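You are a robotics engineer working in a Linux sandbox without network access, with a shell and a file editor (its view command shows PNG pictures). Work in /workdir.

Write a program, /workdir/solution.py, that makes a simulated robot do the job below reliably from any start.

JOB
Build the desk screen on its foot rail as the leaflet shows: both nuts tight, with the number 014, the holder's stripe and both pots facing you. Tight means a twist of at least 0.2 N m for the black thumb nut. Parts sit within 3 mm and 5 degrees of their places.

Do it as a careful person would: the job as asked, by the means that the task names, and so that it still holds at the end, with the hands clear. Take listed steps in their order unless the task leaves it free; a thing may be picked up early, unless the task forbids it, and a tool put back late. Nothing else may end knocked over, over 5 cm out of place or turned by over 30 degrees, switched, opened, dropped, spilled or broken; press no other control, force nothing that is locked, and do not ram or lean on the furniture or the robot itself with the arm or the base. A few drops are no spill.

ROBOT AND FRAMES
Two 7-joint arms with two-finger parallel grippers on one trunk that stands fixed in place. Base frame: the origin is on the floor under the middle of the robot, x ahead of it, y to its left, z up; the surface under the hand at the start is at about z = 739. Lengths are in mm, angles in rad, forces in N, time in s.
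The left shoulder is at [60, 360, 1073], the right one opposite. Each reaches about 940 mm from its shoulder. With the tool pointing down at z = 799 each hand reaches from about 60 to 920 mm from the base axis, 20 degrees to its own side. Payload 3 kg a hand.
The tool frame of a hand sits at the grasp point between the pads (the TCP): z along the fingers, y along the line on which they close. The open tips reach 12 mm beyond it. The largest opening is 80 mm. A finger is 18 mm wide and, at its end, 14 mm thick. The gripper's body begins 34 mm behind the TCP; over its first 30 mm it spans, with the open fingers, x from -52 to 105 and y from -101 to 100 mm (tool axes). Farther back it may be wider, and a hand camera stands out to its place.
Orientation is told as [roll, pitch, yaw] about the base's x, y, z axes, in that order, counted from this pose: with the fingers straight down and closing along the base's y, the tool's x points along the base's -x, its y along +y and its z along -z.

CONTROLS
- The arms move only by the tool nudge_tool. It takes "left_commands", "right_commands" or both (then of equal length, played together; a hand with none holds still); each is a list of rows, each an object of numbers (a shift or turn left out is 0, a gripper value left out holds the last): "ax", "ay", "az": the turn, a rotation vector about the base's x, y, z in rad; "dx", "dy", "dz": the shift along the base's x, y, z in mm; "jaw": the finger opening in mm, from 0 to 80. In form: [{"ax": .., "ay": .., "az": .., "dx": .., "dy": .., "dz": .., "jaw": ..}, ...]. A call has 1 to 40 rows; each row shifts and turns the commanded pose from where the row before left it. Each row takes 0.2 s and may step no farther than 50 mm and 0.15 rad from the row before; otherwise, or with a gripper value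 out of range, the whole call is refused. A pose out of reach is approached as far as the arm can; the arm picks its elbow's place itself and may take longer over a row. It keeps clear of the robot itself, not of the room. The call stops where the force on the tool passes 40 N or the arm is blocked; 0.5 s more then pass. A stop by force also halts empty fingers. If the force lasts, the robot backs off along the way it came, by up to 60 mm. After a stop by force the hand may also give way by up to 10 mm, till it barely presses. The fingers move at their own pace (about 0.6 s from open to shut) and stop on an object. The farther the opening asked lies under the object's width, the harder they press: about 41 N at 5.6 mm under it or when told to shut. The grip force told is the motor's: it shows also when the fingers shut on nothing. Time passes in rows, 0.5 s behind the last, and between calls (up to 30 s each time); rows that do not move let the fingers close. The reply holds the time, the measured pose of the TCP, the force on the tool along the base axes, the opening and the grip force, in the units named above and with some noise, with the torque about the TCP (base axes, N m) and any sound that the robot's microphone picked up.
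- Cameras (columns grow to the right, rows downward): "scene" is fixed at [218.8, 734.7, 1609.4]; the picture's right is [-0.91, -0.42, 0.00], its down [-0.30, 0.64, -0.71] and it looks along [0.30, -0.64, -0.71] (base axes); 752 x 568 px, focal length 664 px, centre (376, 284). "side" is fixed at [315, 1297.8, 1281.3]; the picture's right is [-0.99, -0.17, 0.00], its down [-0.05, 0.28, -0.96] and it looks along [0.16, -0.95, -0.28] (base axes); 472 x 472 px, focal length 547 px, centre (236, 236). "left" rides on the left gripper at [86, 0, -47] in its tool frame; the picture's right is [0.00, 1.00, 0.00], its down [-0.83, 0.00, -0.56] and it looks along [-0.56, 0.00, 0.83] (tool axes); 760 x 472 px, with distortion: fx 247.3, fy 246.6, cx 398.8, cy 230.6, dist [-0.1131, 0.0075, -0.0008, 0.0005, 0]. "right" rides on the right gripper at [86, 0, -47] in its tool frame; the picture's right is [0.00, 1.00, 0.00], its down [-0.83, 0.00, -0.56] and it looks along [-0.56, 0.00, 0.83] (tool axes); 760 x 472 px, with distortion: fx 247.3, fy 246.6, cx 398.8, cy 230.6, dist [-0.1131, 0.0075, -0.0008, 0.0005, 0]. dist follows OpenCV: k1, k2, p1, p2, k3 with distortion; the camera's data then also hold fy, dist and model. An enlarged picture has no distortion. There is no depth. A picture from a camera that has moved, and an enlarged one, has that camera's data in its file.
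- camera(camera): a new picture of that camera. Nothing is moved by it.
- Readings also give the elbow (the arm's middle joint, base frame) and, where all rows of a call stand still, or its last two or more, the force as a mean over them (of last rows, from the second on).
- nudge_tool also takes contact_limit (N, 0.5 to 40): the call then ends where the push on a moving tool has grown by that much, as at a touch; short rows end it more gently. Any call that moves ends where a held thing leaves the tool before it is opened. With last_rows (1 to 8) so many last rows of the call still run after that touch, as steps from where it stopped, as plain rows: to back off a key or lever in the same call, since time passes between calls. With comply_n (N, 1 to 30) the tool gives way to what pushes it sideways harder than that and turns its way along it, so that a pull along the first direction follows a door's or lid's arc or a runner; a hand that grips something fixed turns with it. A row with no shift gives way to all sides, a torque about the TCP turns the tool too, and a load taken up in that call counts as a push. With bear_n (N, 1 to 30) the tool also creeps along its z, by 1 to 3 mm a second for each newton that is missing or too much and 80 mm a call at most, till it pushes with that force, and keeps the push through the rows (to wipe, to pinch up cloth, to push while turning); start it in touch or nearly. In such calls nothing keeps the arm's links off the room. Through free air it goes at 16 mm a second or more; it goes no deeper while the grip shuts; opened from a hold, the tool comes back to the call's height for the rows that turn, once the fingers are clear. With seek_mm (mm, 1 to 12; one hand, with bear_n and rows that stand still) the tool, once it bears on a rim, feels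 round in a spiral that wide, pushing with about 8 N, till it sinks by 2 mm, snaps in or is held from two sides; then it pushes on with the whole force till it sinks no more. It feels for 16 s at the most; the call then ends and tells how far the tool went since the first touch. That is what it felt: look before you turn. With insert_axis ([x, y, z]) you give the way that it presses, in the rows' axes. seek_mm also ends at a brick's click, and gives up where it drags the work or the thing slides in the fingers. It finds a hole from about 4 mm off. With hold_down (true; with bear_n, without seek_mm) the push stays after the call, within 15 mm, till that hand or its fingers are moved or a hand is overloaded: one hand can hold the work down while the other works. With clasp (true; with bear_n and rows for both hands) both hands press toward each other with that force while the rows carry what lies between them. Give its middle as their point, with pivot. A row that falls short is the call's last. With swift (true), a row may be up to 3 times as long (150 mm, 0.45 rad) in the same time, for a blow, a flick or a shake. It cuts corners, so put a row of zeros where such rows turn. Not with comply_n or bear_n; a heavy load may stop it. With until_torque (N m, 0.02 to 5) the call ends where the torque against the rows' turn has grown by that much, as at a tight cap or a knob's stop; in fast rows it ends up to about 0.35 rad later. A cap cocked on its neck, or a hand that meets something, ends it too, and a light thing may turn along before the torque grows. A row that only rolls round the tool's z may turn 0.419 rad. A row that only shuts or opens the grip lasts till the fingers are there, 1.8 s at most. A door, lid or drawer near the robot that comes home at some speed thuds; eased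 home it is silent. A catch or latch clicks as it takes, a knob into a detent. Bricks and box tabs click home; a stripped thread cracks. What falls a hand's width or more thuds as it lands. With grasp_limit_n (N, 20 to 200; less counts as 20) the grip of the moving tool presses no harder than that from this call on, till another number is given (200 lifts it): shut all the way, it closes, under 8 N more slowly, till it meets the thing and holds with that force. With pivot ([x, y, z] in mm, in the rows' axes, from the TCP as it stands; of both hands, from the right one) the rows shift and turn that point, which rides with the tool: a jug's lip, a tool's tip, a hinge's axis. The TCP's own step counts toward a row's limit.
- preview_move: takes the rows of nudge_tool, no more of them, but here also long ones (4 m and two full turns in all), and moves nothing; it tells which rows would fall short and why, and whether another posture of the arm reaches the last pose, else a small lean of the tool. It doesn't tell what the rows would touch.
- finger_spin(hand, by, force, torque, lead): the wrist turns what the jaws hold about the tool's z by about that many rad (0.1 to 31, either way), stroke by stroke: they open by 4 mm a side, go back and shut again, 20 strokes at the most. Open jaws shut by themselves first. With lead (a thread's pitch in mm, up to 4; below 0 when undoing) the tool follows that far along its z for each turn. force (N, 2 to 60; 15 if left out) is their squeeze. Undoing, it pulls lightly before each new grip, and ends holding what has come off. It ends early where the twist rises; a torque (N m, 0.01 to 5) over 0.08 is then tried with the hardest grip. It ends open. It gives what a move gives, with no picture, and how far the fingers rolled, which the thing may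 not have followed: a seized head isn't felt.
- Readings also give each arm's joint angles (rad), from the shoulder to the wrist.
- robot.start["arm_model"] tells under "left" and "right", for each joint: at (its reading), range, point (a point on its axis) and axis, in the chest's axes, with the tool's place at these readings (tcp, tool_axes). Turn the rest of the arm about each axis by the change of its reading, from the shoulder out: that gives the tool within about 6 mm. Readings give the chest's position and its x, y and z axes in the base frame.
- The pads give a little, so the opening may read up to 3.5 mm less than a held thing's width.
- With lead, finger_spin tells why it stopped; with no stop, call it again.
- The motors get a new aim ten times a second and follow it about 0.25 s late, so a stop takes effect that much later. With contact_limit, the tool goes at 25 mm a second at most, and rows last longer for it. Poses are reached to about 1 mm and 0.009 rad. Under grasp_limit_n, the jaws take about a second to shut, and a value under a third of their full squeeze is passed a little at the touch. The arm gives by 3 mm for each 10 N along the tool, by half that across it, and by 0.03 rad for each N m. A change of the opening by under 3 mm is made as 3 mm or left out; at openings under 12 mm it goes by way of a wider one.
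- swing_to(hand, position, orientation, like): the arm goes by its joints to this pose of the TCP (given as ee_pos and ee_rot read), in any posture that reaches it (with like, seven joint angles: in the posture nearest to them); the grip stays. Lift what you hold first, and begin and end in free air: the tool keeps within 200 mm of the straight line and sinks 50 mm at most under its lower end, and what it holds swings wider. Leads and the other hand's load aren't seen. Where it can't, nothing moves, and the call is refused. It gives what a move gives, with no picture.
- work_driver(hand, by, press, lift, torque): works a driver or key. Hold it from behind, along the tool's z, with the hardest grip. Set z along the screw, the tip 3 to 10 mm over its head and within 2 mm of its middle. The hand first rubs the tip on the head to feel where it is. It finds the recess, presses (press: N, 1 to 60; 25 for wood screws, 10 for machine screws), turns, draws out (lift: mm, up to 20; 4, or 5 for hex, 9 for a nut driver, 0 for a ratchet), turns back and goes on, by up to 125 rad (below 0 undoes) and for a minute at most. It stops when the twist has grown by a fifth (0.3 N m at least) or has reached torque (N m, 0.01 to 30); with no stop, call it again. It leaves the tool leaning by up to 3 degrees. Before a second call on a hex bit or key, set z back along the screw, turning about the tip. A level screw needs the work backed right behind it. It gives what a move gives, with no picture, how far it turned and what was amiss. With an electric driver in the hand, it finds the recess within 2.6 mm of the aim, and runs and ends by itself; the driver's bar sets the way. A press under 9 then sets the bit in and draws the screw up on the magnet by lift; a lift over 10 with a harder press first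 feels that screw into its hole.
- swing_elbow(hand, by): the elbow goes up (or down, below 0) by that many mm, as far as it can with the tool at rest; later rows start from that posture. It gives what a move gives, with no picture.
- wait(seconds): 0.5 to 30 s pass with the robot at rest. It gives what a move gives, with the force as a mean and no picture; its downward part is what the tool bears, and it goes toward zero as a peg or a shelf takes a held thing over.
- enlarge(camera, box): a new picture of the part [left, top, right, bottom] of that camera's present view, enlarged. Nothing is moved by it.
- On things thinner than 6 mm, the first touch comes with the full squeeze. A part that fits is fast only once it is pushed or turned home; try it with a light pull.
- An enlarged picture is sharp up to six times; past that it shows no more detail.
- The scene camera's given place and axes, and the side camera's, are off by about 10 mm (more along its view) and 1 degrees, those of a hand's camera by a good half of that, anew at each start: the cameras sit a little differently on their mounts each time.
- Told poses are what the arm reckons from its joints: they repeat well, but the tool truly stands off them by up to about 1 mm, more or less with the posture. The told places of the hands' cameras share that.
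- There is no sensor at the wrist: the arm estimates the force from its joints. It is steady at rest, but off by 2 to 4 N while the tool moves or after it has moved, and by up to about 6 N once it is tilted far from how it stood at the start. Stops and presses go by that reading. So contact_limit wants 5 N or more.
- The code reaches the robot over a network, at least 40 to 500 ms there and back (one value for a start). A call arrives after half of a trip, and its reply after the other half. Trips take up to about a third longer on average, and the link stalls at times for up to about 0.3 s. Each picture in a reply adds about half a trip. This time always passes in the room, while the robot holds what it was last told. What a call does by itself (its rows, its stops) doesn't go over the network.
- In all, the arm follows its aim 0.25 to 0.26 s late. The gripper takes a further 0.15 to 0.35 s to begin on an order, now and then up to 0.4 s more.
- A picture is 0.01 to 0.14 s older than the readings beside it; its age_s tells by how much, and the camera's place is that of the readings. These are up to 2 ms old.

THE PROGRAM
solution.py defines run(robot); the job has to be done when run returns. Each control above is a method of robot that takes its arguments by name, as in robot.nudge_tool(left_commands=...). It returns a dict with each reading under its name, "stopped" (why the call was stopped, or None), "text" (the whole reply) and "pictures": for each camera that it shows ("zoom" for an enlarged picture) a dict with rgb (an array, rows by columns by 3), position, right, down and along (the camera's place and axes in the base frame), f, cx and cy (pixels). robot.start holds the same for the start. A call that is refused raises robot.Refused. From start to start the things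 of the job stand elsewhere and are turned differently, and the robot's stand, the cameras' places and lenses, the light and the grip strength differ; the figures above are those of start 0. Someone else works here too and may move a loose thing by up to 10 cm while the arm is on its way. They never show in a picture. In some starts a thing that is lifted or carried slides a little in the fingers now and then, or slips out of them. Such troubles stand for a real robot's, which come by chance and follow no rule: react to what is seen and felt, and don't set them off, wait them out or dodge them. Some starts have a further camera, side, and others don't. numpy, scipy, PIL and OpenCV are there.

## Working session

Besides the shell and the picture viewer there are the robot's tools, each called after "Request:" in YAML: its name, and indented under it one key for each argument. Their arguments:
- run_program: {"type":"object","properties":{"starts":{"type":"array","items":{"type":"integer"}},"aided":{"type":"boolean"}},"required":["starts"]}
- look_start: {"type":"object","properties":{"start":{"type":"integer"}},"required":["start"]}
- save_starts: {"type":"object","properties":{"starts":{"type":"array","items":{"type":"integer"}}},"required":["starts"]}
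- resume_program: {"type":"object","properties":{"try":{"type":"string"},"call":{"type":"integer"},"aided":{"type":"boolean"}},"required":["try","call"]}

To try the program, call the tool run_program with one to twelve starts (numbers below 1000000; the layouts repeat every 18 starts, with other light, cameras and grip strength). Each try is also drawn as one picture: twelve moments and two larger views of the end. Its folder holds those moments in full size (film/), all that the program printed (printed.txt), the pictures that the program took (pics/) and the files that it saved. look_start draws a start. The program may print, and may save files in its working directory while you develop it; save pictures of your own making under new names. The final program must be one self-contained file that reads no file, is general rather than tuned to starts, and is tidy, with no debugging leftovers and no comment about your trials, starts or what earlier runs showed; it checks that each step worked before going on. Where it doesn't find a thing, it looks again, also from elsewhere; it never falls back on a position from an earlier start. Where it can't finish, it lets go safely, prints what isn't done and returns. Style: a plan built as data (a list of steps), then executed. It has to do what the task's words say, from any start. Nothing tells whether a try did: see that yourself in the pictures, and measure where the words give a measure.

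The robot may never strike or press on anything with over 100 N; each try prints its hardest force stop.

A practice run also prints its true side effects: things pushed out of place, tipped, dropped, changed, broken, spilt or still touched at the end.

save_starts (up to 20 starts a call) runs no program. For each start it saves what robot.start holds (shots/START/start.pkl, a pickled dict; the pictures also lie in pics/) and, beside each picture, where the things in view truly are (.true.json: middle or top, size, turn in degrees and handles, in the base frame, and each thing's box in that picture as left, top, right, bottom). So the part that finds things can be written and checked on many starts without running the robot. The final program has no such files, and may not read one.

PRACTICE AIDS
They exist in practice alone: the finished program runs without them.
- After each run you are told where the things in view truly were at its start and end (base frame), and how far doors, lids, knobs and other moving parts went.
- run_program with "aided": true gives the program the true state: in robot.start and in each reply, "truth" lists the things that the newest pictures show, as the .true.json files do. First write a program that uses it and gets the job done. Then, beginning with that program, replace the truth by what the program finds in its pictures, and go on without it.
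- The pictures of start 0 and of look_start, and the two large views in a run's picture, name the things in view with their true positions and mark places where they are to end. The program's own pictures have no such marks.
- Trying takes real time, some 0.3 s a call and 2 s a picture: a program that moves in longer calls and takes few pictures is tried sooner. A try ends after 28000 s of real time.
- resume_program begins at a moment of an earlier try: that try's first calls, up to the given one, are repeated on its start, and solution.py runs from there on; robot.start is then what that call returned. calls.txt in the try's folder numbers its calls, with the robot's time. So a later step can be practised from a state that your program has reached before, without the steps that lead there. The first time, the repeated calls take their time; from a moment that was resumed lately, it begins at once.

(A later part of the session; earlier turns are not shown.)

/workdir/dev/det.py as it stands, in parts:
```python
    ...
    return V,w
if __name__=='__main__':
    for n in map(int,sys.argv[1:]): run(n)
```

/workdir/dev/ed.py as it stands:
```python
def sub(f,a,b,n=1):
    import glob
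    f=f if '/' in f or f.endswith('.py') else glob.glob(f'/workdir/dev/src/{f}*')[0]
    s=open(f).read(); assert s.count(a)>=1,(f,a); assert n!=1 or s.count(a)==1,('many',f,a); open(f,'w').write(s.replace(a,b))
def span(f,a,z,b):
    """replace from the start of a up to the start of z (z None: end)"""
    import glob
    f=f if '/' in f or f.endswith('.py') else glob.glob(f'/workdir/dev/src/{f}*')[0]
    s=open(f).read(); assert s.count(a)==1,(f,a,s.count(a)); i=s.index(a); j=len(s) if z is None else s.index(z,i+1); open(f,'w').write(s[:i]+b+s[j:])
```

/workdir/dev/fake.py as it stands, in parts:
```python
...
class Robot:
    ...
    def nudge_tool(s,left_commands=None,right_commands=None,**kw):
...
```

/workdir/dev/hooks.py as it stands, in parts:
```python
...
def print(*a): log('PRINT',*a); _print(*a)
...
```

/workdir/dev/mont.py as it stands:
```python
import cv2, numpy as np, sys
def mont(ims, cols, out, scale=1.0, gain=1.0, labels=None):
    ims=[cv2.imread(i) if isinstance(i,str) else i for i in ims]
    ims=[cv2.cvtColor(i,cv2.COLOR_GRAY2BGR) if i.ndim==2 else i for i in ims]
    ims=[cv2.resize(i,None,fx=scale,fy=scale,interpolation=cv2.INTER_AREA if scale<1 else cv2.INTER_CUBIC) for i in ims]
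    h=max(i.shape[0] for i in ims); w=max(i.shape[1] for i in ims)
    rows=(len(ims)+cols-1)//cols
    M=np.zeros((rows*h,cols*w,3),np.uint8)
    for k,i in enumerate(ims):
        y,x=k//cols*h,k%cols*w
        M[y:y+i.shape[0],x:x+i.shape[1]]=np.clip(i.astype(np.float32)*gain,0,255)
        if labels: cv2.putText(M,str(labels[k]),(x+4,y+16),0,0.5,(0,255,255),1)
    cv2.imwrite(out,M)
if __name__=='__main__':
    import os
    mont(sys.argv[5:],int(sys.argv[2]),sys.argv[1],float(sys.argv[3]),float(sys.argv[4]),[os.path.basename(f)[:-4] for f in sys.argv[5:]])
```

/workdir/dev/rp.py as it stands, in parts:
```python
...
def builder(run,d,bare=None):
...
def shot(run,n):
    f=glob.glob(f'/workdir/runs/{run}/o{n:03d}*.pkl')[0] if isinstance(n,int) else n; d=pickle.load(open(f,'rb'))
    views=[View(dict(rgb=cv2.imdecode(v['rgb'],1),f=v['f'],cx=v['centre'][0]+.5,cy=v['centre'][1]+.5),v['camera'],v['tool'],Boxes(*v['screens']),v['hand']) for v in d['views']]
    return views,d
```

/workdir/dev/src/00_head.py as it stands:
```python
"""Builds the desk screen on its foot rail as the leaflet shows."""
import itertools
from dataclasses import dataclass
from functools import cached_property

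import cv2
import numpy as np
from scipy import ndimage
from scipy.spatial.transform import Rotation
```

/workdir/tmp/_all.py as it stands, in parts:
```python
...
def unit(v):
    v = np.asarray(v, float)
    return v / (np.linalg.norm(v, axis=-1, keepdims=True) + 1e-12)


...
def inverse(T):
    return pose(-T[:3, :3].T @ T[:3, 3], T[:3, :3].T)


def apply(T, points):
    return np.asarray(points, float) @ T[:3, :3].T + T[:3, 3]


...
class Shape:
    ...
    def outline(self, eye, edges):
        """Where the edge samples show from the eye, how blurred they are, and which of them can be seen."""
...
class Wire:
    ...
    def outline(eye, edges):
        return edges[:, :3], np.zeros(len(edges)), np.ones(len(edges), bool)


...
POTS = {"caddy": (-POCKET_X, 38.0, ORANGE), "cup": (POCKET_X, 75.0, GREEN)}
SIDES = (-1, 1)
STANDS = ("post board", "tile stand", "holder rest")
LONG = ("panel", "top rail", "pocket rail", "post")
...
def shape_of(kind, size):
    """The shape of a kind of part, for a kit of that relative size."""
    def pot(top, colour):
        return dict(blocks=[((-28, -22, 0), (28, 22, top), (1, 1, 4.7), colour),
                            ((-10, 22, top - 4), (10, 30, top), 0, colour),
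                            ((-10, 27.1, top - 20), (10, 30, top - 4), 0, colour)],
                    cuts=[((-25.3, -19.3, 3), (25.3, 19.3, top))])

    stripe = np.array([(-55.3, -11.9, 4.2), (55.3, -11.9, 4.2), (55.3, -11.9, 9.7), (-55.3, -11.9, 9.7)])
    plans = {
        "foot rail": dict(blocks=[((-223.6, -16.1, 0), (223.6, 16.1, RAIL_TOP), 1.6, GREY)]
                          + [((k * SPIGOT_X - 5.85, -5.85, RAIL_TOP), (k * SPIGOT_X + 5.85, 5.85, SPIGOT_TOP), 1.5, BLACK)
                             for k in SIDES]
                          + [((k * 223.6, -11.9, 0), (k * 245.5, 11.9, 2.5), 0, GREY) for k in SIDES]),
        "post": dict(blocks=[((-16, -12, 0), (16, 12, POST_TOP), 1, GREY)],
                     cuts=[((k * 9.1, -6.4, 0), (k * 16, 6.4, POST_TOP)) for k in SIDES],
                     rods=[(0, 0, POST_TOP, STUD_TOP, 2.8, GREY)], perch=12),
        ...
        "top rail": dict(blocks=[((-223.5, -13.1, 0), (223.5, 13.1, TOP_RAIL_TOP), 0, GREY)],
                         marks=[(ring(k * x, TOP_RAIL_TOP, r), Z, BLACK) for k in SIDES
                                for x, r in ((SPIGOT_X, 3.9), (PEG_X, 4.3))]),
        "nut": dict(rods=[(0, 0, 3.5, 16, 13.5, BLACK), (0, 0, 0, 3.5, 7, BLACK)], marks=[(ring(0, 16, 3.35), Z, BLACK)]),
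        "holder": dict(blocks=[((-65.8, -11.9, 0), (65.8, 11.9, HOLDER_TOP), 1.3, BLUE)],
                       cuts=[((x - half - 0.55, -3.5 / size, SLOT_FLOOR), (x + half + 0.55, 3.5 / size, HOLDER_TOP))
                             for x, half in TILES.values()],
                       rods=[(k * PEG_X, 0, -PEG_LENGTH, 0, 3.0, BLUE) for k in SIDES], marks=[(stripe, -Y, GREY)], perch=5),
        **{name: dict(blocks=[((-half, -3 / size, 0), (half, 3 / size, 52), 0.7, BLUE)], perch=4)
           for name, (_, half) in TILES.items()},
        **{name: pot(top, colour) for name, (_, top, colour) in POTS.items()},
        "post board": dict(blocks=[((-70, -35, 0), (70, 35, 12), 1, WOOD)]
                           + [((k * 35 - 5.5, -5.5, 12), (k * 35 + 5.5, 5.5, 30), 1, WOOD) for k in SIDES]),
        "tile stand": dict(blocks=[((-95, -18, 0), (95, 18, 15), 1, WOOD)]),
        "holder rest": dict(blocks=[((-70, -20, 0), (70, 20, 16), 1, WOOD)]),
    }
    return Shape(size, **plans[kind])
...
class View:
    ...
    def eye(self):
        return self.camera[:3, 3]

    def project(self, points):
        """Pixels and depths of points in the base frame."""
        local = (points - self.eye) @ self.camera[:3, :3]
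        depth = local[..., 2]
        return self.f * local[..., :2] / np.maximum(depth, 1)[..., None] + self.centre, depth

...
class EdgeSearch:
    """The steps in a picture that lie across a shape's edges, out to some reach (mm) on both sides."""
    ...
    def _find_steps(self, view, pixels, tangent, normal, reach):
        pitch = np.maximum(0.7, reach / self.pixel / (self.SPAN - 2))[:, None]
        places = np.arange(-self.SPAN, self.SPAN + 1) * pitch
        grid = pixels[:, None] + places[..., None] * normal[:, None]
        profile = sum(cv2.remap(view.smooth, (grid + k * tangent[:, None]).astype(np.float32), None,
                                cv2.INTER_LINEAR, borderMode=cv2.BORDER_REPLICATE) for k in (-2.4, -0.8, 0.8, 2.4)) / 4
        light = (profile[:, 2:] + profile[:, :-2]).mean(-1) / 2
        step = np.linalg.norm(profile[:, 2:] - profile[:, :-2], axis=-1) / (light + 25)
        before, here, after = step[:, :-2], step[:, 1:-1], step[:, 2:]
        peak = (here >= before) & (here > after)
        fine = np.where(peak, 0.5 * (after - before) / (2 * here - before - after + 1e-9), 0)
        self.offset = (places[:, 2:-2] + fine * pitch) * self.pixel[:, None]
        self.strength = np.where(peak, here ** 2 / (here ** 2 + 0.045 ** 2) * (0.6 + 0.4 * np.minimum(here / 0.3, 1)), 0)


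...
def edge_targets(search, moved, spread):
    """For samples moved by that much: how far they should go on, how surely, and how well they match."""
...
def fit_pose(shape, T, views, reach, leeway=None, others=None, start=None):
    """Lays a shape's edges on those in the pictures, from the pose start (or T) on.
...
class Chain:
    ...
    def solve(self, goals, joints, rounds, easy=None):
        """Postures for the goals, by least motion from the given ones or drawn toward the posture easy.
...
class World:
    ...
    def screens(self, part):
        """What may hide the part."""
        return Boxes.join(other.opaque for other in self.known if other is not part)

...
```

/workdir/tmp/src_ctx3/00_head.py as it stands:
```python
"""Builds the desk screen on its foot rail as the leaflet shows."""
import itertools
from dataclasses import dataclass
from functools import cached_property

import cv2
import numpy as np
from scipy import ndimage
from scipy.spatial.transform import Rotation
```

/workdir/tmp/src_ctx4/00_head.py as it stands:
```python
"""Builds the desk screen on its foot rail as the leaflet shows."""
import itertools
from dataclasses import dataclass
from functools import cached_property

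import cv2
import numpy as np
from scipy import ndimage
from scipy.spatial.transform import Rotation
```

View /workdir/tmp/a.png

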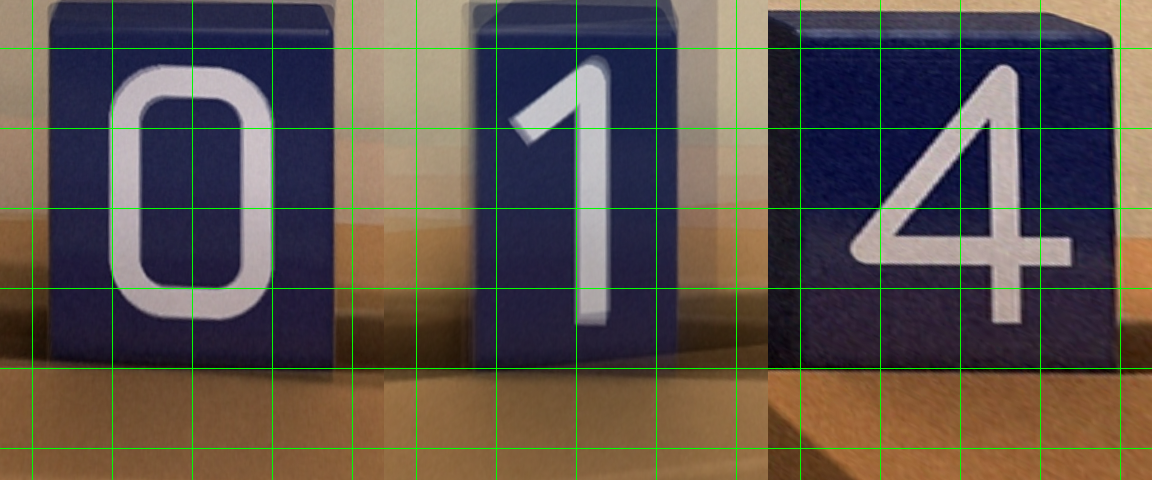

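```bash
cd /workdir; awk '/CARRY top rail/{c++} c>=1' runs/024_start0/log.txt | head -120 | grep -v "stop nudge\|bring\|search\|MOVE" | cut -c1-150 | head -32; python3 dev/mont.py tmp/a.png 1 0.7 1 runs/024_start0/o022*.jpg runs/024_start0/o023*.jpg;  python3 dev/mont.py tmp/b.png 1 0.5 1 runs/024_start14/o023*.jpg
```

```text
[ 564 c312] CARRY top rail: top rail from [395. -65. 747.] right w27.7 tilt 0>0 at [-0.  0. 15.] cost 4.2 SEAT
[ 579 c320]   picked w 27.4 F [ 2.4 -1.3 -2.4] o021
[ 599 c333]   sight off 4.3 err(-1.2 1.3 -0.3|-1 0) shifts [ 1.   0.4 -0.6] [-0.2  1.4 -0.9] [ 0. -0.  0.] o022
[ 616 c341]   slide_in False [-0.5 -0.  15.1  7.1 14.6  1.5]
[ 630 c352]   sight off 19.8 err(-0.2 1.5 -0.7|-1 0) shifts [ 1.9 -0.3 -1.1] [-0.7  1.5 -1. ] [-0. -0.  0.] o023
[ 645 c362]   sight off 0.8 err(-0.5 1.1 0.1|-0 0) shifts [-0.5  1.3 -0.8] [ 2.1 -0.3 -1.1] [ 0. -0.  0.] o024
[ 659 c369]   slide_in False [ 0.7  0.7 15.5 -1.1  4.7 -0.2]
[ 665 c373]   slide_in False [-0.6  1.4 15.4  1.9  4.7  0.5]
[ 672 c377]   slide_in False [ 0.   0.  15.2  1.9  0.7 -0.5]
[ 679 c381]   slide_in False [-0.8  0.2 15.2  1.9 -0.3  0.5]
[ 686 c385]   slide_in False [-0.5  0.1 15.  -0.1 -0.3 -1.3]
[ 688 c386] PRINT top rail: the top rail doesn't go in
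[ 688 c386] CARRY top rail: top rail from [ 566. -114. 1050.] right w27.7 tilt 0>0 at [-0.  0. 15.] cost 5.3 SEAT
[ 704 c398]   sight off 13.9 err(-0.1 1.3 0.1|-0 0) shifts [ 2.2 -0.7 -1.1] [-0.2  0.6 -0.8] [-0.  0.  0.] o025
[ 719 c408]   sight off 1.1 err(-0.5 1.0 0.1|-0 0) shifts [-0.2  0.9 -1. ] [ 1.5 -0.6 -0.6] [0. 0. 0.] o026
[ 734 c415]   slide_in False [-0.1  0.7 15.  -1.8 10.4 -5.5]
[ 750 c426]   sight off 19.9 err(0.1 1.3 -0.4|-1 0) shifts [ 0.5 -0.2 -0.3] [-1.1  1.3 -0.8] [-0.  0.  0.] o027
[ 765 c436]   sight off 1.5 err(-0.4 0.8 -0.0|-0 0) shifts [-1.   0.9 -0.7] [ 2.  -0.5 -1.3] [ 0. -0.  0.] o028
[ 779 c443]   slide_in False [-0.9  0.4 15.   2.2 11.3 -2.6]
[ 786 c447]   slide_in False [-0.9 -0.  15.  -0.7  6.2  0. ]
[ 793 c451]   slide_in False [-0.5  0.8 14.7  1.2  7.3  6.6]
[ 799 c455]   slide_in False [-0.4  0.4 15.  -5.6  6.2 -5.8]
[ 806 c459]   slide_in False [-0.2  0.9 14.8  1.2  4.2  1.6]
[ 808 c460] PRINT top rail: the top rail doesn't go in
[ 808 c460] CARRY top rail: top rail from [ 566. -115. 1050.] right w27.7 tilt 0>0 at [-0.  0. 15.] cost 7.3 SEAT
[ 823 c472]   sight off 16.9 err(-0.1 1.0 -0.3|0 0) shifts [ 1.5 -0.8 -1. ] [-0.6  0.9 -0.7] [-0.  0.  0.] o029
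[ 838 c482]   sight off 0.8 err(-0.6 0.2 0.0|-0 0) shifts [-0.6  0.8 -0.7] [ 1.9 -0.8 -1.1] [ 0. -0.  0.] o030
[ 853 c489]   slide_in False [-0.4  0.4 15.3  1.9  4.9 -0.9]
[ 869 c500]   sight off 17.6 err(-0.1 0.6 -0.3|-0 -0) shifts [ 0.6 -0.3 -0.5] [-0.8  1.2 -0.8] [0. 0. 0.] o031
[ 884 c510]   sight off 1.2 err(0.1 0.1 -0.2|0 0) shifts [-0.6  1.2 -0.7] [ 1.8 -0.6 -1.3] [-0.  0.  0.] o032
[ 897 c517]   slide_in False [ 0.2  0.3 15.3  1.   6.   7.4]
[ 906 c522]   slide_in True [-0.  -0.3 -0.  -0.8 -1.  -2.8]
```

View /workdir/tmp/a.png

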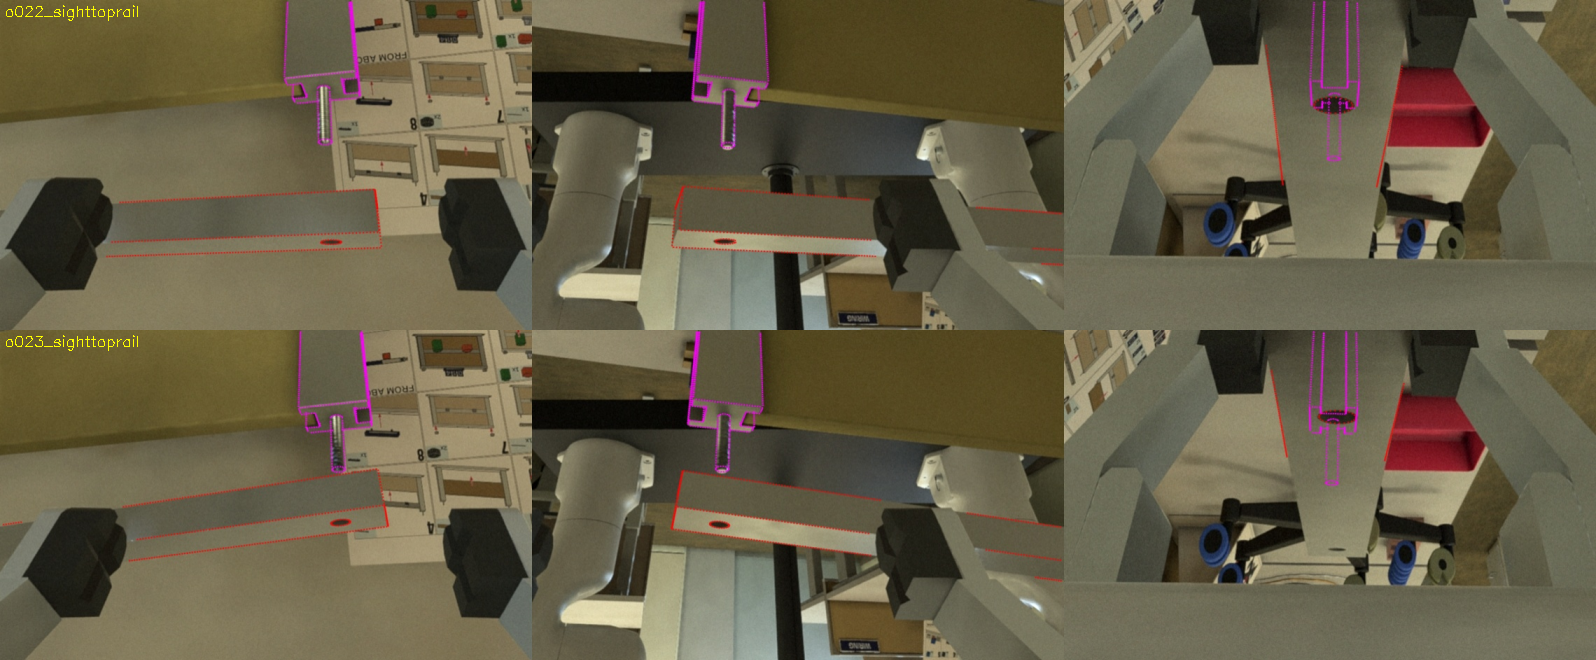

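View /workdir/tmp/b.png

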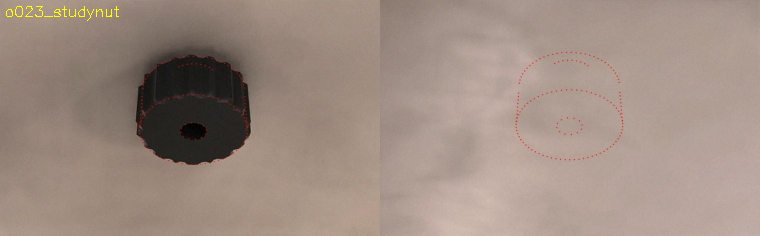

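```bash
cd /workdir; for f in runs/024_*/log.txt; do awk '/CARRY/{n=$0; sub(/.*CARRY /,"",n); sub(/:.*/,"",n)} /slide_in False/{c[n]++} END{for(k in c) printf "%s=%d ",k,c[k]; print ""}' $f; done; grep -h -A3 -E "CARRY (cup|caddy)" runs/024_*/log.txt | grep -E "CARRY|picked" | sed -E 's/.*(left|right) (w[0-9.]+ tilt [0-9>]+ at \[[^]]*\]).*/\2/; s/.*picked (w [0-9.]+).*/   -> \1/' | paste - - | head -20; grep -A3 "cup isn't between" runs/024_start7/log.txt | cut -c1-200; grep -h -B5 screwed runs/024_start{0,1}/log.txt | grep -v bring | cut -c1-330
```

```text
tile 4=2 top rail=14 caddy=2 cup=5 
caddy=2 cup=2 
caddy=1 tile 1=1 
top rail=1 
right nut=1 
caddy=6 
w59.2 tilt 23>23 at [ 0. -1. 31.]	   -> w 59.3
w59.2 tilt 23>23 at [  0. -14.  31.]	   -> w 59.3
w59.2 tilt 0>0 at [ 0.  0. 71.]	   -> w 59.3
w59.2 tilt 23>23 at [  0. -14.  70.]	   -> w 59.7
w56.6 tilt 22>22 at [  0. -13.  30.]	   -> w 56.7
w56.6 tilt 22>23 at [ 0.  1. 67.]	   -> w 56.7
w56.6 tilt 23>22 at [  0. -13.  67.]	   -> w 56.7
w56.9 tilt 0>0 at [  0. -12.  68.]	   -> w 57.1
w56.9 tilt 0>0 at [ 0.  0. 30.]	   -> w 57.1
w56.9 tilt 22>22 at [  0. -13.  30.]	   -> w 57.1
w56.9 tilt 22>22 at [  0. -13.  68.]	   -> w 57.1
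w59.2 tilt 23>23 at [  0. -14.  31.]	   -> w 59.4
w59.2 tilt 1>0 at [ 0.  0. 71.]	   -> w 59.4
w59.2 tilt 23>23 at [  0. -14.  31.]	   -> w 59.4
w59.2 tilt 23>23 at [  0. -14.  70.]	   -> w 53.8
w59.2 tilt 23>23 at [  0. -14.  70.]	   -> w 59.4
w55.3 tilt 0>0 at [ 0.  0. 66.]	   -> w 55.4
w55.3 tilt 22>23 at [ 0.  1. 29.]	   -> w 55.4
w55.3 tilt 23>22 at [  0. -13.  29.]	   -> w 55.4
w55.3 tilt 22>22 at [  0. -13.  29.]	w55.3 tilt 23>22 at [  0. -13.  66.]
[1679 c818] PRINT cup: the cup isn't between the fingers as it should be
[1707 c843] survey o053 size 1.057 table 733.1 [True, True] cup:45[ 444 -490] pod:49[ 691 -319] tid:37[307  92] hot:40[ 365 -184]
[1707 c843] MOVE cup real 1524 cpu 123
[1724 c852]   study cup merit 0.63 [-0.7 -0.   0.   0.   0.  13.2] low 0.0 err(0.8 0.6 -0.3|0 0) o054
[ 979 c565]   slide_in True [ 0.2  0.9  6.6  4.6 -5.   1.2]
[1044 c566]    stop finger_spin right None F [ 1.8 -1.   1. ] M [ 40. 100. 110.] w 44.5 fingers rolled: 18.326 strokes: 7
[1108 c567]    stop finger_spin right None F [ 3.2 -0.4 -0.4] M [-50. 340.  80.] w 44.1 fingers rolled: 15.533 strokes: 6
[1144 c568]    stop finger_spin right the twist at the wrist rose to the torque asked for F [ 2.  -2.2  1.1] M [100. 130.  70.] w 44.1 fingers rolled: 4.538 strokes: 4
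[1147 c570]    stop nudge_tool right stopped in row 3 (right hand): the torque grew by the amount asked; the commanded pose is  F [ 0.8 -2.1  1.1] M [ 60.  40. -50.] w 28.1 
[1147 c570]   screwed: tcp over goal 21.5 M [ 60.  40. -50.]
--
[1275 c647]   slide_in True [ 0.1 -0.4  6.3  1.  -1.6  3.5]
[1340 c648]    stop finger_spin right None F [ 1.1 -0.2  0.3] M [-80.  60. 100.] w 44.5 fingers rolled: 18.85 strokes: 7
[1403 c649]    stop finger_spin right None F [ 2.  -0.8  0. ] M [-150.   80.   20.] w 44.5 fingers rolled: 15.533 strokes: 6
[1438 c650]    stop finger_spin right the twist at the wrist rose to the torque asked for F [2.5 0.5 1. ] M [-100.  220.   40.] w 44.5 fingers rolled: 4.084 strokes: 4
[1442 c652]    stop nudge_tool right stopped in row 3 (right hand): the torque grew by the amount asked; the commanded pose is  F [2.8 1.6 0.3] M [-200.   80. -250.] w 28.1 
[1442 c652]   screwed: tcp over goal 15.9 M [-200.   80. -250.]
--
[ 679 c438]   slide_in True [-0.4  0.5  5.8  0.3  1.3 -4.5]
[ 742 c439]    stop finger_spin left None F [0.2 2.2 3.1] M [-210.  -70. -170.] w 41.7 fingers rolled: 17.628 strokes: 7
[ 821 c440]    stop finger_spin left None F [0.1 0.2 0.8] M [ -30. -150.  -80.] w 41.7 fingers rolled: 15.83 strokes: 7
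[ 870 c441]    stop finger_spin left the twist at the wrist rose to the torque asked for F [-0.5  0.9  0.8] M [-140. -140. -120.] w 41.1 fingers rolled: 2.217 strokes: 6
[ 880 c443]    stop nudge_tool left stopped in row 23 (left hand): the torque grew by the amount asked; the commanded pose is  F [1.  0.6 0.1] M [-260. -120.   20.] w 26.7 
[ 880 c443]   screwed: tcp over goal 26.1 M [-260. -120.   20.]
--
[ 947 c489]   slide_in True [0.4 0.1 5.2 3.1 1.4 2.8]
[1011 c490]    stop finger_spin right None F [-1.3 -0.5  0.1] M [  50. -140.  -30.] w 43.5 fingers rolled: 18.5 strokes: 7
[1081 c491]    stop finger_spin right the twist at the wrist rose to the torque asked for F [-0.6 -0.3 -0.4] M [-30. -80.  20.] w 42.9 fingers rolled: 14.87 strokes: 7
[1083 c493]    stop nudge_tool right stopped in row 3 (right hand): the torque grew by the amount asked; the commanded pose is  F [-0.6 -1.2  0.4] M [-110.  -90. -330.] w 27.0 
[1083 c493]   screwed: tcp over goal 16.0 M [-110.  -90. -330.]
```

```bash
cd /workdir/dev; cat >> rp.py <<'P'
def crop(v,items,at,r=22,n=400,gain=None):
    c,d=v.project(np.array([at])); k=n/2/(r*v.f/d[0]); M=np.array([[k,0,n/2-k*c[0,0]],[0,k,n/2-k*c[0,1]]])
    im=cv2.warpAffine(v.rgb[...,::-1],M,(n,n),flags=cv2.INTER_CUBIC).astype(float); im=np.clip(255*(im/np.percentile(im,97))**0.6,0,255).astype(np.uint8).copy()
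    for j,(sh,T) in enumerate(items):
        p,_,seen=sh.outline(apply(inverse(T),v.eye),sh.edges); px,_=v.project(apply(T,p[seen]))
        for u,w in px@M[:,:2].T+M[:,2]:
            if abs(u)<2000 and abs(w)<2000: cv2.circle(im,(int(u*16),int(w*16)),14,[(255,255,0),(0,255,0)][j%2],-1,cv2.LINE_AA,4)
    return im[::-1,::-1].copy()
P
python3 - <<'P'
from rp import *
C=[];D=[]
for f in sorted(glob.glob('../runs/024_*/o*_s*c[ua][pd]*.pkl')):
    run=f.split('/')[2]; views,d=shot(run,f); s=d['after']['size']; n=int(f.split('/')[3][1:4]); kind='cup' if 'cup' in f else 'caddy'
    if 'study' in f:
        sh=shape_of(kind,s); nx=glob.glob(f'../runs/{run}/o{n+1:03d}_pre*.pkl')
        if not nx: continue
        T=[T for k,T,_,_ in shot(run,n+1)[1]['world']['parts'] if k==kind][0]
        if T[2,2]<.9: continue
        for v in views:
            at=s*np.array([0,26,POTS[kind][1]-9]); e=unit(apply(inverse(T),v.eye)-at)
            C.append((abs(e[0])-2*abs(e[1]-0.1),v,sh,T,at))
    else:
        sh=shape_of('pocket rail',s); T=[T for k,T,_,_ in d['after']['parts'] if k=='pocket rail'][0]; at=s*np.array([POTS[kind][0],-11,18])
        for v in views[:-1]:
            e=unit(apply(inverse(T),v.eye)-at)
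            if e[1]<0: D.append((e[2]+np.random.rand()*.5,v,sh,T,at))
ims=[]
for L in (C,D):
  for _,v,sh,T,at in sorted(L,key=lambda c:-c[0])[:4]:
    T=fit_pose(sh,T,[v],1.5,(1,1,.5,.002,.002,.005)).pose; ims.append(crop(v,[(sh,T)],apply(T,at)))
mont(ims,4,'../tmp/a.png',1)
P
```

```text
(no output)
```

View /workdir/tmp/a.png

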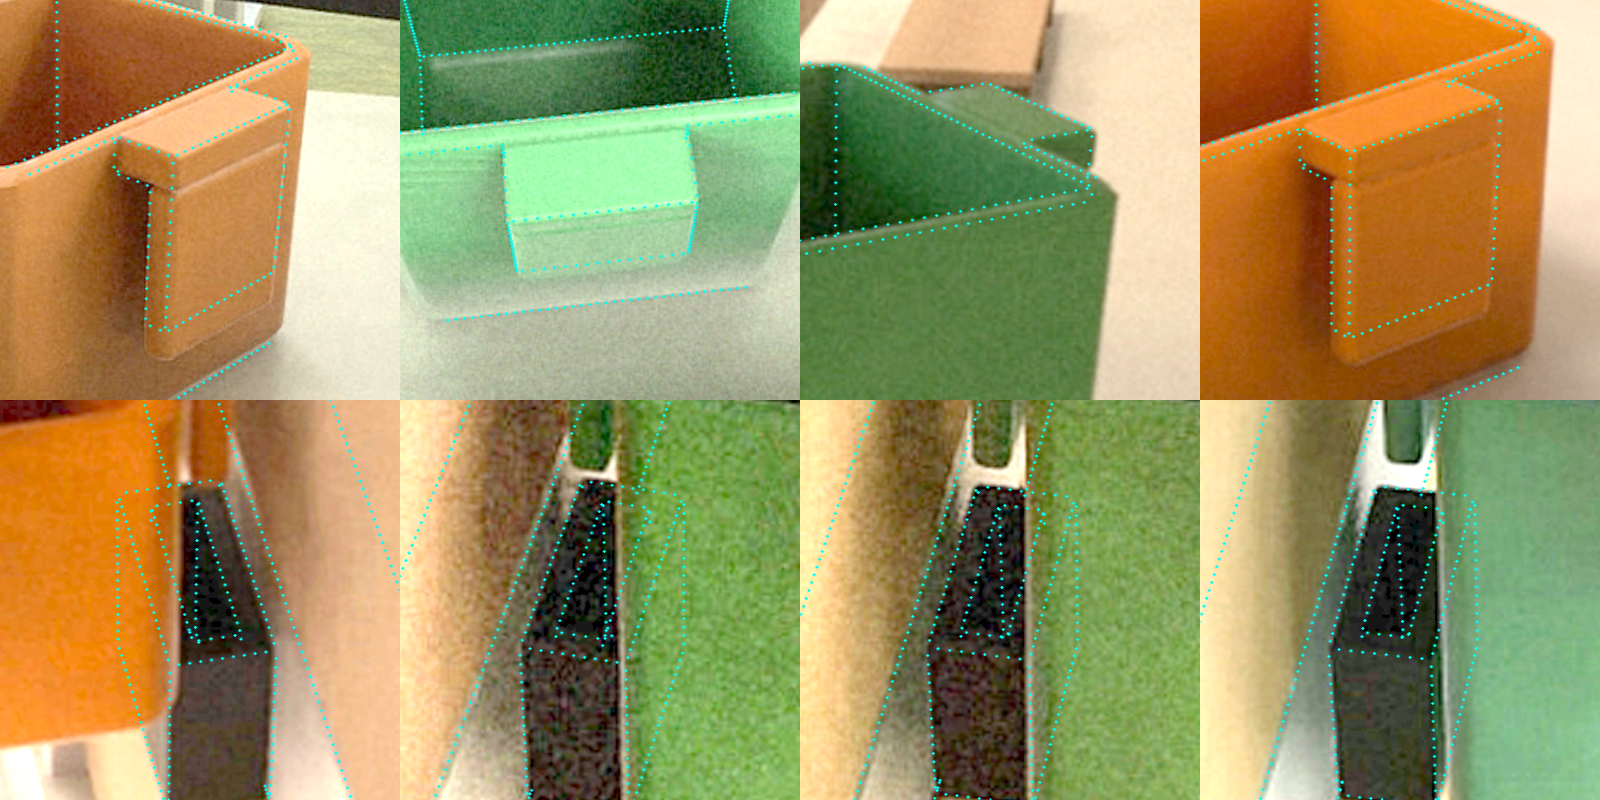

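```bash
cd /workdir/dev; python3 - <<'P'
from ed import *
sub('25','((-10, 27.1, top - 20), (10, 30, top - 4), 0, colour)]','((-9.7, 26.8, top - HOOK), (9.7, 29.8, top - 4), 0.6, colour)]')
sub('25','SIDES = (-1, 1)\n','''HOOK = 24.0  # how far a pot's hook reaches down from its rim
FIGURES = {"tile 0": [(-8.2, 23, -8.2, 41), (8.2, 23, 8.2, 41), (-3.5, 18.1, 3.5, 18.1), (-3.5, 45.8, 3.5, 45.8)],
           "tile 1": [(2.2, 15.5, 2.2, 44), (-7, 39.8, 0, 45.3)],
           "tile 4": [(5.7, 15.6, 5.7, 42), (-9, 24.7, 14, 24.7), (-9.5, 27.8, 3, 43)]}  # strokes: x, z to x, z
SIDES = (-1, 1)
''')
sub('25','''    stripe = np''','''    def stroke(x0, z0, x1, z1):
        a, b = np.array([(x0, -3 / size, z0), (x1, -3 / size, z1)])
        side = 1.9 * unit(np.cross(b - a, Y))
        return np.array([a - side, b - side, b + side, a + side]), -Y, GREY

    stripe = np''')
sub('25','0.7, BLUE)], perch=4)','0.7, BLUE)], perch=4,\n                      marks=[stroke(*ends) for ends in FIGURES[name]])')
sub('30','pitch = np.maximum(0.7, reach / self.pixel / (self.SPAN - 2))[:, None]','pitch = np.maximum(0.7, max(0.25, reach / (self.SPAN - 2)) / self.pixel)[:, None]')
P
cat > cal.py <<'P'
from rp import *
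def cases(kind,pat='024_*'):
    for f in sorted(glob.glob('../runs/%s/o*_study%s.pkl'%(pat,kind.replace(' ','')))):
        run=f.split('/')[2]; n=int(f.split('/')[3][1:4]); nx=glob.glob(f'../runs/{run}/o{n+1:03d}_pre*.pkl')
        if not nx: continue
        views,d=shot(run,f); v2,d2=shot(run,n+1); w=builder(run,d2['world']).world
        p=min([p for p in w.loose if p.kind==kind],key=lambda p:np.linalg.norm((p.middle-v2[0].tool[:3,3])[:2]))
        yield f,views,v2,p,w
def cal(kind,pat='024_*',least=60,sel=None):
    acc={}
    for f,views,v2,p,w in cases(kind,pat):
        sh=p.shape; oth=w.screens(p); T=fit_pose(sh,p.pose,views+v2,2,(2,2,1,.003,.003,.03),oth).pose
        for v in views+v2:
            F=fit_pose(sh,T,[v],1.5,(.7,.7,.5,.001,.001,.003),oth)
            if F.support<0.4: continue
            S=F.pose; e=sh.edges; key=np.c_[(e[:,:3]-e[:,3:6]*(e[:,:3]*e[:,3:6]).sum(1,keepdims=True))/w.size,np.abs(e[:,3:6])].round(1)
            for k in np.unique(key,axis=0):
                m=(key==k).all(1)
                if m.sum()<3 or k[3:].max()<1: continue
                sh.edges=e[m]; s=EdgeSearch(sh,S,v,1.5,oth); sh.edges=e
                if len(s.points):
                    miss,wt,match=edge_targets(s,np.zeros(len(s.points)),0.7)
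                    acc.setdefault(tuple(k),[]).append(np.c_[s.across@S[:3,:3],miss,match])
    print(kind)
    for k,r in acc.items():
        r=np.concatenate(r); wt=r[:,4]**2; N=(r[:,:3].T*wt)@r[:,:3]+np.eye(3)*wt.sum()*0.02; x=np.linalg.solve(N,r[:,:3].T@(wt*r[:,3]))
        if len(r)>least and (np.abs(x).max()>0.25 or r[:,4].mean()<0.35 or sel and sel(k)): print('  ','xyz'[int(np.argmax(k[3:]))],np.array(k[:3]),'d',x.round(1),'n',len(r),'m %.2f'%r[:,4].mean())
if __name__=='__main__':
    for k in sys.argv[1:]: cal(k)
P
python3 - <<'P'
from cal import *
cal('caddy',least=25,sel=lambda k:k[1]>23); cal('cup',least=40); cal('pocket rail',least=12,sel=lambda k:k[2]>22 and k[1]<-7); cal('top rail'); cal('holder'); cal('post')
P
```

```text
caddy
   x [  0. -22.  38.] d [-0.   0.3  0.1] n 1044 m 0.97
   x [ 0.  19.3  3. ] d [-0.  -0.1  0.3] n 204 m 0.74
   x [ 0. 22. 38.] d [-0.  -0.3  0.1] n 618 m 0.97
   x [ 0. 30. 38.] d [-0.   0.1  0. ] n 444 m 0.97
   z [ 9.7 29.8  0. ] d [0.3 0.  0. ] n 157 m 0.90
   z [10. 30.  0.] d [ 0.  -0.1  0. ] n 44 m 0.97
   z [25.3 19.3  0. ] d [-0.1 -0.3  0. ] n 278 m 0.81
   y [28. -0.  0.] d [0.  0.  0.4] n 144 m 0.95
   z [-10.  30.   0.] d [-0.  -0.2 -0. ] n 37 m 0.93
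   z [-9.7 29.8  0. ] d [-0.2 -0.1  0. ] n 158 m 0.97
   x [ 0.  29.8 14. ] d [0.  0.1 0.1] n 148 m 0.95
   x [-0.  29.8 34. ] d [-0.   0.1  0. ] n 120 m 0.97
   x [-0. 30. 34.] d [-0.   0.1  0.1] n 132 m 0.97
   z [ 9.7 26.8  0. ] d [ 0.1 -0.1  0. ] n 65 m 0.94
   z [-9.7 26.8  0. ] d [-0.1 -0.1  0. ] n 63 m 1.00
cup
   x [  0. -22.  75.] d [-0.   0.4  0.1] n 1278 m 0.97
   x [ 0. 22. 75.] d [ 0.  -0.4  0. ] n 756 m 0.99
   x [ 0.  29.8 51. ] d [0.  0.3 0.3] n 178 m 0.89
   z [ 9.7 29.8  0. ] d [ 0.3 -0.2  0. ] n 186 m 0.95
pocket rail
   y [-110.6   -0.    22.1] d [-0.   0.   0.6] n 36 m 0.61
   z [-86.8 -17.1   0. ] d [-0.3  0.4 -0. ] n 116 m 0.72
   z [-86.8  -6.    0. ] d [-0.2 -0.5 -0. ] n 64 m 0.68
   y [-86.8  -0.    1. ] d [ 0.   0.  -0.3] n 60 m 0.90
   x [ -0.  -17.1  22.1] d [ 0.   0.2 -0.2] n 292 m 0.81
   x [ -0.  -14.   22.1] d [-0.   0.2  0.1] n 213 m 0.91
   x [-0.  -9.  22.1] d [-0.  -0.1  0.3] n 185 m 0.76
   x [-0.  -6.  22.1] d [ 0.  -0.3 -0.4] n 165 m 0.81
   z [86.8 -6.   0. ] d [-0.  -0.6  0. ] n 67 m 0.68
   z [110.6  -9.    0. ] d [-0.2 -0.4 -0. ] n 15 m 0.44
   y [110.6  -0.   22.1] d [ 0.  -0.   0.4] n 21 m 0.58
   z [113.6 -17.1   0. ] d [ 0.2  0.6 -0. ] n 74 m 0.95
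   z [-110.6   -9.     0. ] d [-0.1 -0.3 -0. ] n 44 m 0.68
top rail
holder
   x [  0.  -11.9   9.7] d [-0.  -0.   0.4] n 270 m 0.92
   x [0.  3.3 3.5] d [-0.   0.4  0. ] n 69 m 0.82
post
   z [9.1 6.4 0. ] d [ 0.3  0.1 -0. ] n 567 m 0.86
```

```bash
cd /workdir; for f in runs/024_*/log.txt; do awk '/CARRY.*nut.*SEAT/{on=1} on&&/CARRY/{s=$0; sub(/.*from/,"",s); printf "%s\n",s} on&&/search/{last=$0; sub(/.*merit/,"",last); sub(/sd.*\]/,"",last)} on&&/sight/{printf "   %s",last} on&&/slide_in/{s=$0; sub(/.*slide_in/,"",s); printf "%s",substr(s,1,24)} on&&/rolled/{s=$0; sub(/.*rolled:/,"",s); sub(/strokes: /,"/",s); printf "%s",s} on&&/torque grew/{s=$0; sub(/.*in row/,"",s); printf " row%s",substr(s,1,3)} /screwed/{s=$0; sub(/.*goal/,"",s); print " ->" s; on=0}' $f; done
```

```text
 [ 606. -590.  749.] right w28.5 tilt 0>0 at [ 0.  0. 16.] cost 4.8 SEAT
    0.54 n 298 [-0.  -0.4  0.1  5.7 -1.7 -0. ]  err(0.6 1.9 -0.6|0 1) True [ 0.2  0.9  6.6  4 18.326 /7 15.533 /6 4.538 /4 row 3  -> 21.5 M [ 60.  40. -50.]
 [396. -96. 749.] right w28.5 tilt 0>0 at [ 0. -0. 16.] cost 4.7 SEAT
    0.51 n 341 [-0.8 -0.1  0.9 -0.3 -0.8  0.1]  err(0.8 1.5 0.4|0 0) True [ 0.1 -0.4  6.3  1 18.85 /7 15.533 /6 4.084 /4 row 3  -> 15.9 M [-200.   80. -250.]
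 [ 483. -224.  753.] left w27.3 tilt 0>0 at [ 0.  0. 16.] cost 5.1 SEAT
    0.57 n 349 [  0.1   0.7 -10.    6.5  -2.1  -0.1]  err(0.2 -0.1 -0.4|0 0)    0.56 n 352 [ 0.6  0.8 -0.8  7.2 -2.3 -0.2]  err(0.4 -0.1 0.3|0 1) True [-0.4  0.5  5.8  0 17.628 /7 15.83 /7 2.217 /6 row 23 -> 26.1 M [-260. -120.   20.]
 [ 359. -253.  753.] right w27.3 tilt 0>0 at [ 0. -0. 16.] cost 6.1 SEAT
    0.57 n 299 [-0.3  0.8 -0.2 -0.9  0.3  0. ]  err(2.0 0.6 0.5|0 0) True [0.4 0.1 5.2 3.1 1 18.5 /7 14.87 /7 row 3  -> 16.0 M [-110.  -90. -330.]
 [ 486. -116.  744.] left w27.4 tilt 0>0 at [ 0. -0. 16.] cost 5.1 SEAT
    0.62 n 306 [ 0.2  0.3  0.1 -2.3 -3.6 -0.1]  err(0.3 -0.4 -0.5|0 0) True [ 0.2  0.7  5.8 -0 17.802 /7 15.708 /6 2.356 /3 row 3  -> 17.0 M [-210. -110.  -70.]
 [ 578. -315.  744.] right w27.4 tilt 0>0 at [ 0.  0. 16.] cost 5.3 SEAT
    0.62 n 313 [ 0.3  0.2  0.4  1.9 -6.9  0.1]  err(-1.7 -0.3 -0.3|0 -0) True [-0.2  0.2  6.3 -0 18.85 /7 15.708 /6 1.937 /3 row 3  -> 15.6 M [ 150.  200. -240.]
 [ 744. -514.  755.] right w27.0 tilt 0>0 at [ 0.  0. 15.] cost 5.0 SEAT
    0.52 n 289 [-0.5 -0.5  0.3  0.5 11.8 -0.1]  err(0.7 -1.4 0.7|0 0) True [-0.2  0.4  7.   0 18.326 /7 15.708 /6 8.412 /5 row 3  -> 16.7 M [-190.  -20. -120.]
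 [ 693. -465.  755.] right w27.0 tilt 0>0 at [ 0.  0. 15.] cost 4.8 SEAT
    0.57 n 295 [-0.1  0.   0.2  5.3  2.5  0. ]  err(-1.1 0.0 0.5|0 1) True [ 0.5 -0.   7.1  0 18.675 /7 15.708 /6 10.786 /8 row 3  -> 14.5 M [ 340.  -70. -120.]
 [ 643. -458.  743.] right w28.5 tilt 0>0 at [ 0.  0. 16.] cost 4.9 SEAT
    0.57 n 295 [ 0.3  0.3  0.4  0.6 -3.2 -0. ]  err(-1.7 -0.1 -0.6|0 0) True [ 0.6  0.   7.8 -2 18.5 /7 15.533 /6 11.275 /6 row 4  -> 13.0 M [-240.  170.  120.]
 [ 522. -180.  743.] right w28.5 tilt 0>0 at [ 0.  0. 16.] cost 4.7 SEAT
    0.60 n 342 [-1.2  0.5  0.3 -7.7  0.8  0.1]  err(0.0 -1.5 0.4|0 0) False [-0.5 -0.2 13.9      0.58 n 326 [-1.2 -2.3 -0.3 14.9 -0.1  0. ]  err(-0.1 -0.6 -0.1|0 -0) True [-0.4  0.2  7.9 -1 18.85 /7 15.708 /6 10.821 /6 row 3  -> 15.6 M [-180. -340.   20.]
 [444. -82. 756.] left w26.7 tilt 0>0 at [ 0. -0. 15.] cost 5.1 SEAT
    0.64 n 321 [-0.7 -0.2  0.4 -3.6 -0.8  0. ]  err(1.1 -0.2 0.2|0 1) True [ 0.8  0.3  5.3 -0 17.453 /7 15.708 /6 0.646 /2 row 4  -> 16.0 M [360. -70. -70.]
 [ 654. -269.  756.] right w26.7 tilt 0>0 at [ 0. -0. 15.] cost 4.9 SEAT
    0.61 n 292 [-1.1  0.1  0.3  2.9  2.3 -0. ]  err(-1.6 -0.5 -0.1|0 0) True [ 0.  -0.1  5.7 -2 18.85 /7 14.87 /7 row 3  -> 16.3 M [-400.  140.  -60.]
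```

```bash
cd /workdir; grep -h "finger_spin" runs/024_start7/log.txt | cut -c1-40; cat > tmp/t1.py <<'P'
def run(robot):
    np.set_printoptions(precision=2,suppress=True,linewidth=200)
    def rd(n=8):
        a=np.array([robot.wait(seconds=0.5)['right_torque'][2] for _ in range(n)]); return '%.2f+-%.2f'%(a.mean(),a.std())
    print('open',rd(), [robot.wait(seconds=3)['right_torque'][2] for _ in range(5)])
    r=robot.nudge_tool(right_commands=[{'jaw':0}],grasp_limit_n=200); print('shut',rd(),r['right_grip_force'],r['right_ee_rot'])
    for k in range(8):
        r=robot.nudge_tool(right_commands=[{'az':-0.02}]*3); print(k,rd(),r['right_ee_rot'][2],r['right_gripper_width'],r['stopped'],[l for l in r['text'].split('\n') if 'heard' in l])
    r=robot.nudge_tool(right_commands=[{'jaw':45}]); print('open',rd())
P
cat dev/src/00_head.py tmp/t1.py > solution.py; grep -n "finger_spin" runs/024_start7/calls.txt
```

```text
[ 897 c496]    stop finger_spin right No
[ 961 c497]    stop finger_spin right No
[1020 c498]    stop finger_spin right th
[1166 c560]    stop finger_spin right No
[1230 c561]    stop finger_spin right No
[1289 c562]    stop finger_spin right th
496:496 896.9 s finger_spin
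497:497 960.9 s finger_spin
498:498 1019.7 s finger_spin
560:560 1166.0 s finger_spin
561:561 1230.0 s finger_spin
562:562 1289.0 s finger_spin
```

Request:
resume_program:
  try: "024_start7"
  call: 498

```text
start 7: the program ran to its end; ended at 1143 s after 103 calls; force stops 0; side effects: none; picture: runs/025_start7/film.png
truly, at the start (base frame, mm): grooved post middle [668.0, -155.0, 865.0], turned 157.0 degrees; grooved post middle [469.0, -454.0, 865.0], turned 123.0 degrees; cloth panel middle [440.0, 449.0, 792.0], turned 14.0 degrees; cloth panel middle [458.0, 377.0, 792.0], turned 14.0 degrees; pocket rail middle [471.0, 62.0, 749.0], turned -77.0 degrees; green pen cup middle [671.0, -42.0, 773.0], turned 46.0 degrees; orange clip caddy middle [808.0, -96.0, 754.0], turned -142.0 degrees; top rail middle [395.0, -14.0, 741.0], turned -80.0 degrees; blue number holder middle [364.0, -183.0, 753.0], turned -83.0 degrees; figure zero tile middle [306.0, 93.0, 765.0], turned -84.0 degrees; figure one tile middle [313.0, 29.0, 765.0], turned -84.0 degrees; figure four tile middle [298.0, 161.0, 765.0], turned -84.0 degrees; black thumb nut middle [521.0, -180.0, 742.0], turned 79.0 degrees; black thumb nut middle [642.0, -459.0, 742.0], turned 162.0 degrees; desk screen leaflet middle [784.0, 419.0, 866.0], turned -81.0 degrees; panel stand middle [449.0, 413.0, 750.0], turned -76.0 degrees
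truly, at the end (base frame, mm): grooved post middle [618.0, -188.0, 882.0], turned -79.0 degrees; grooved post middle [538.0, 240.0, 882.0], turned 98.0 degrees; cloth panel middle [578.0, 26.0, 933.0], turned -79.0 degrees; cloth panel middle [578.0, 26.0, 801.0], turned -79.0 degrees; pocket rail middle [572.0, 24.0, 867.0], turned -79.0 degrees; green pen cup middle [456.0, -493.0, 773.0], turned -79.0 degrees; orange clip caddy middle [487.0, -362.0, 754.0], turned -170.0 degrees; top rail middle [578.0, 27.0, 992.0], turned -80.0 degrees; blue number holder middle [364.0, -183.0, 753.0], turned -83.0 degrees; figure zero tile middle [306.0, 93.0, 765.0], turned -84.0 degrees; figure one tile middle [313.0, 29.0, 765.0], turned -84.0 degrees; figure four tile middle [298.0, 161.0, 765.0], turned -84.0 degrees; black thumb nut middle [521.0, -180.0, 742.0], turned 79.0 degrees; black thumb nut middle [538.0, 240.0, 1008.0], turned 119.0 degrees; panel stand middle [449.0, 413.0, 750.0], turned -76.0 degrees; desk screen leaflet middle [784.0, 419.0, 866.0], turned -81.0 degrees
open 0.10+-0.00 [0.1, 0.11, 0.11, 0.11, 0.12]
shut 0.10+-0.04 41.3 [-0.005, -0.009, 1.098]
0 0.23+-0.02 1.056 28.1 None []
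1 0.31+-0.05 0.991 28.1 None []
2 0.38+-0.05 0.937 28.1 None []
3 0.38+-0.12 0.879 28.1 None []
4 0.38+-0.14 0.819 28.1 None []
5 0.37+-0.07 0.759 28.3 None []
6 0.39+-0.10 0.7 28.3 None []
7 0.35+-0.04 0.63 28.8 None []
open 0.12+-0.00
```

```bash
cd /workdir; cat > tmp/t1.py <<'P'
def run(robot):
    def rd(n=1):
        a=np.array([robot.wait(seconds=2)['right_torque'][2] for _ in range(n)]); return '%.2f'%(a.mean())
    def nut():
        r=robot.camera(camera='right'); return [t['yaw'] for t in r['truth'] if 'nut' in t['name'] and t['centre'][2]>900]
    out=[]
    for d in (1,1,1,1,-1,-1,-1,-1):
        r=robot.nudge_tool(right_commands=[{'az':d*0.03}]*3); out.append(rd())
    print('free',*out,nut(),r['right_joint angles'][6])
    r=robot.nudge_tool(right_commands=[{'jaw':0}],grasp_limit_n=200); print('shut',rd(),r['right_grip_force'],r['right_ee_rot'])
    for k in range(10):
        r=robot.nudge_tool(right_commands=[{'az':-0.03}]*5); print(k,rd(),rd(),rd(),'%.0f'%np.degrees(r['right_ee_rot'][2]),nut(),r['right_gripper_width'],r['stopped'],[l for l in r['text'].split('\n') if 'heard' in l])
    for k in range(14):
        r=robot.nudge_tool(right_commands=[{'az':0.03}]*5); print(k,rd(),'%.0f'%np.degrees(r['right_ee_rot'][2]),nut(),end='; ')
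    r=robot.nudge_tool(right_commands=[{'jaw':45}]); print('open',rd())
P
cat dev/src/00_head.py tmp/t1.py > solution.py
```

```text
(no output)
```

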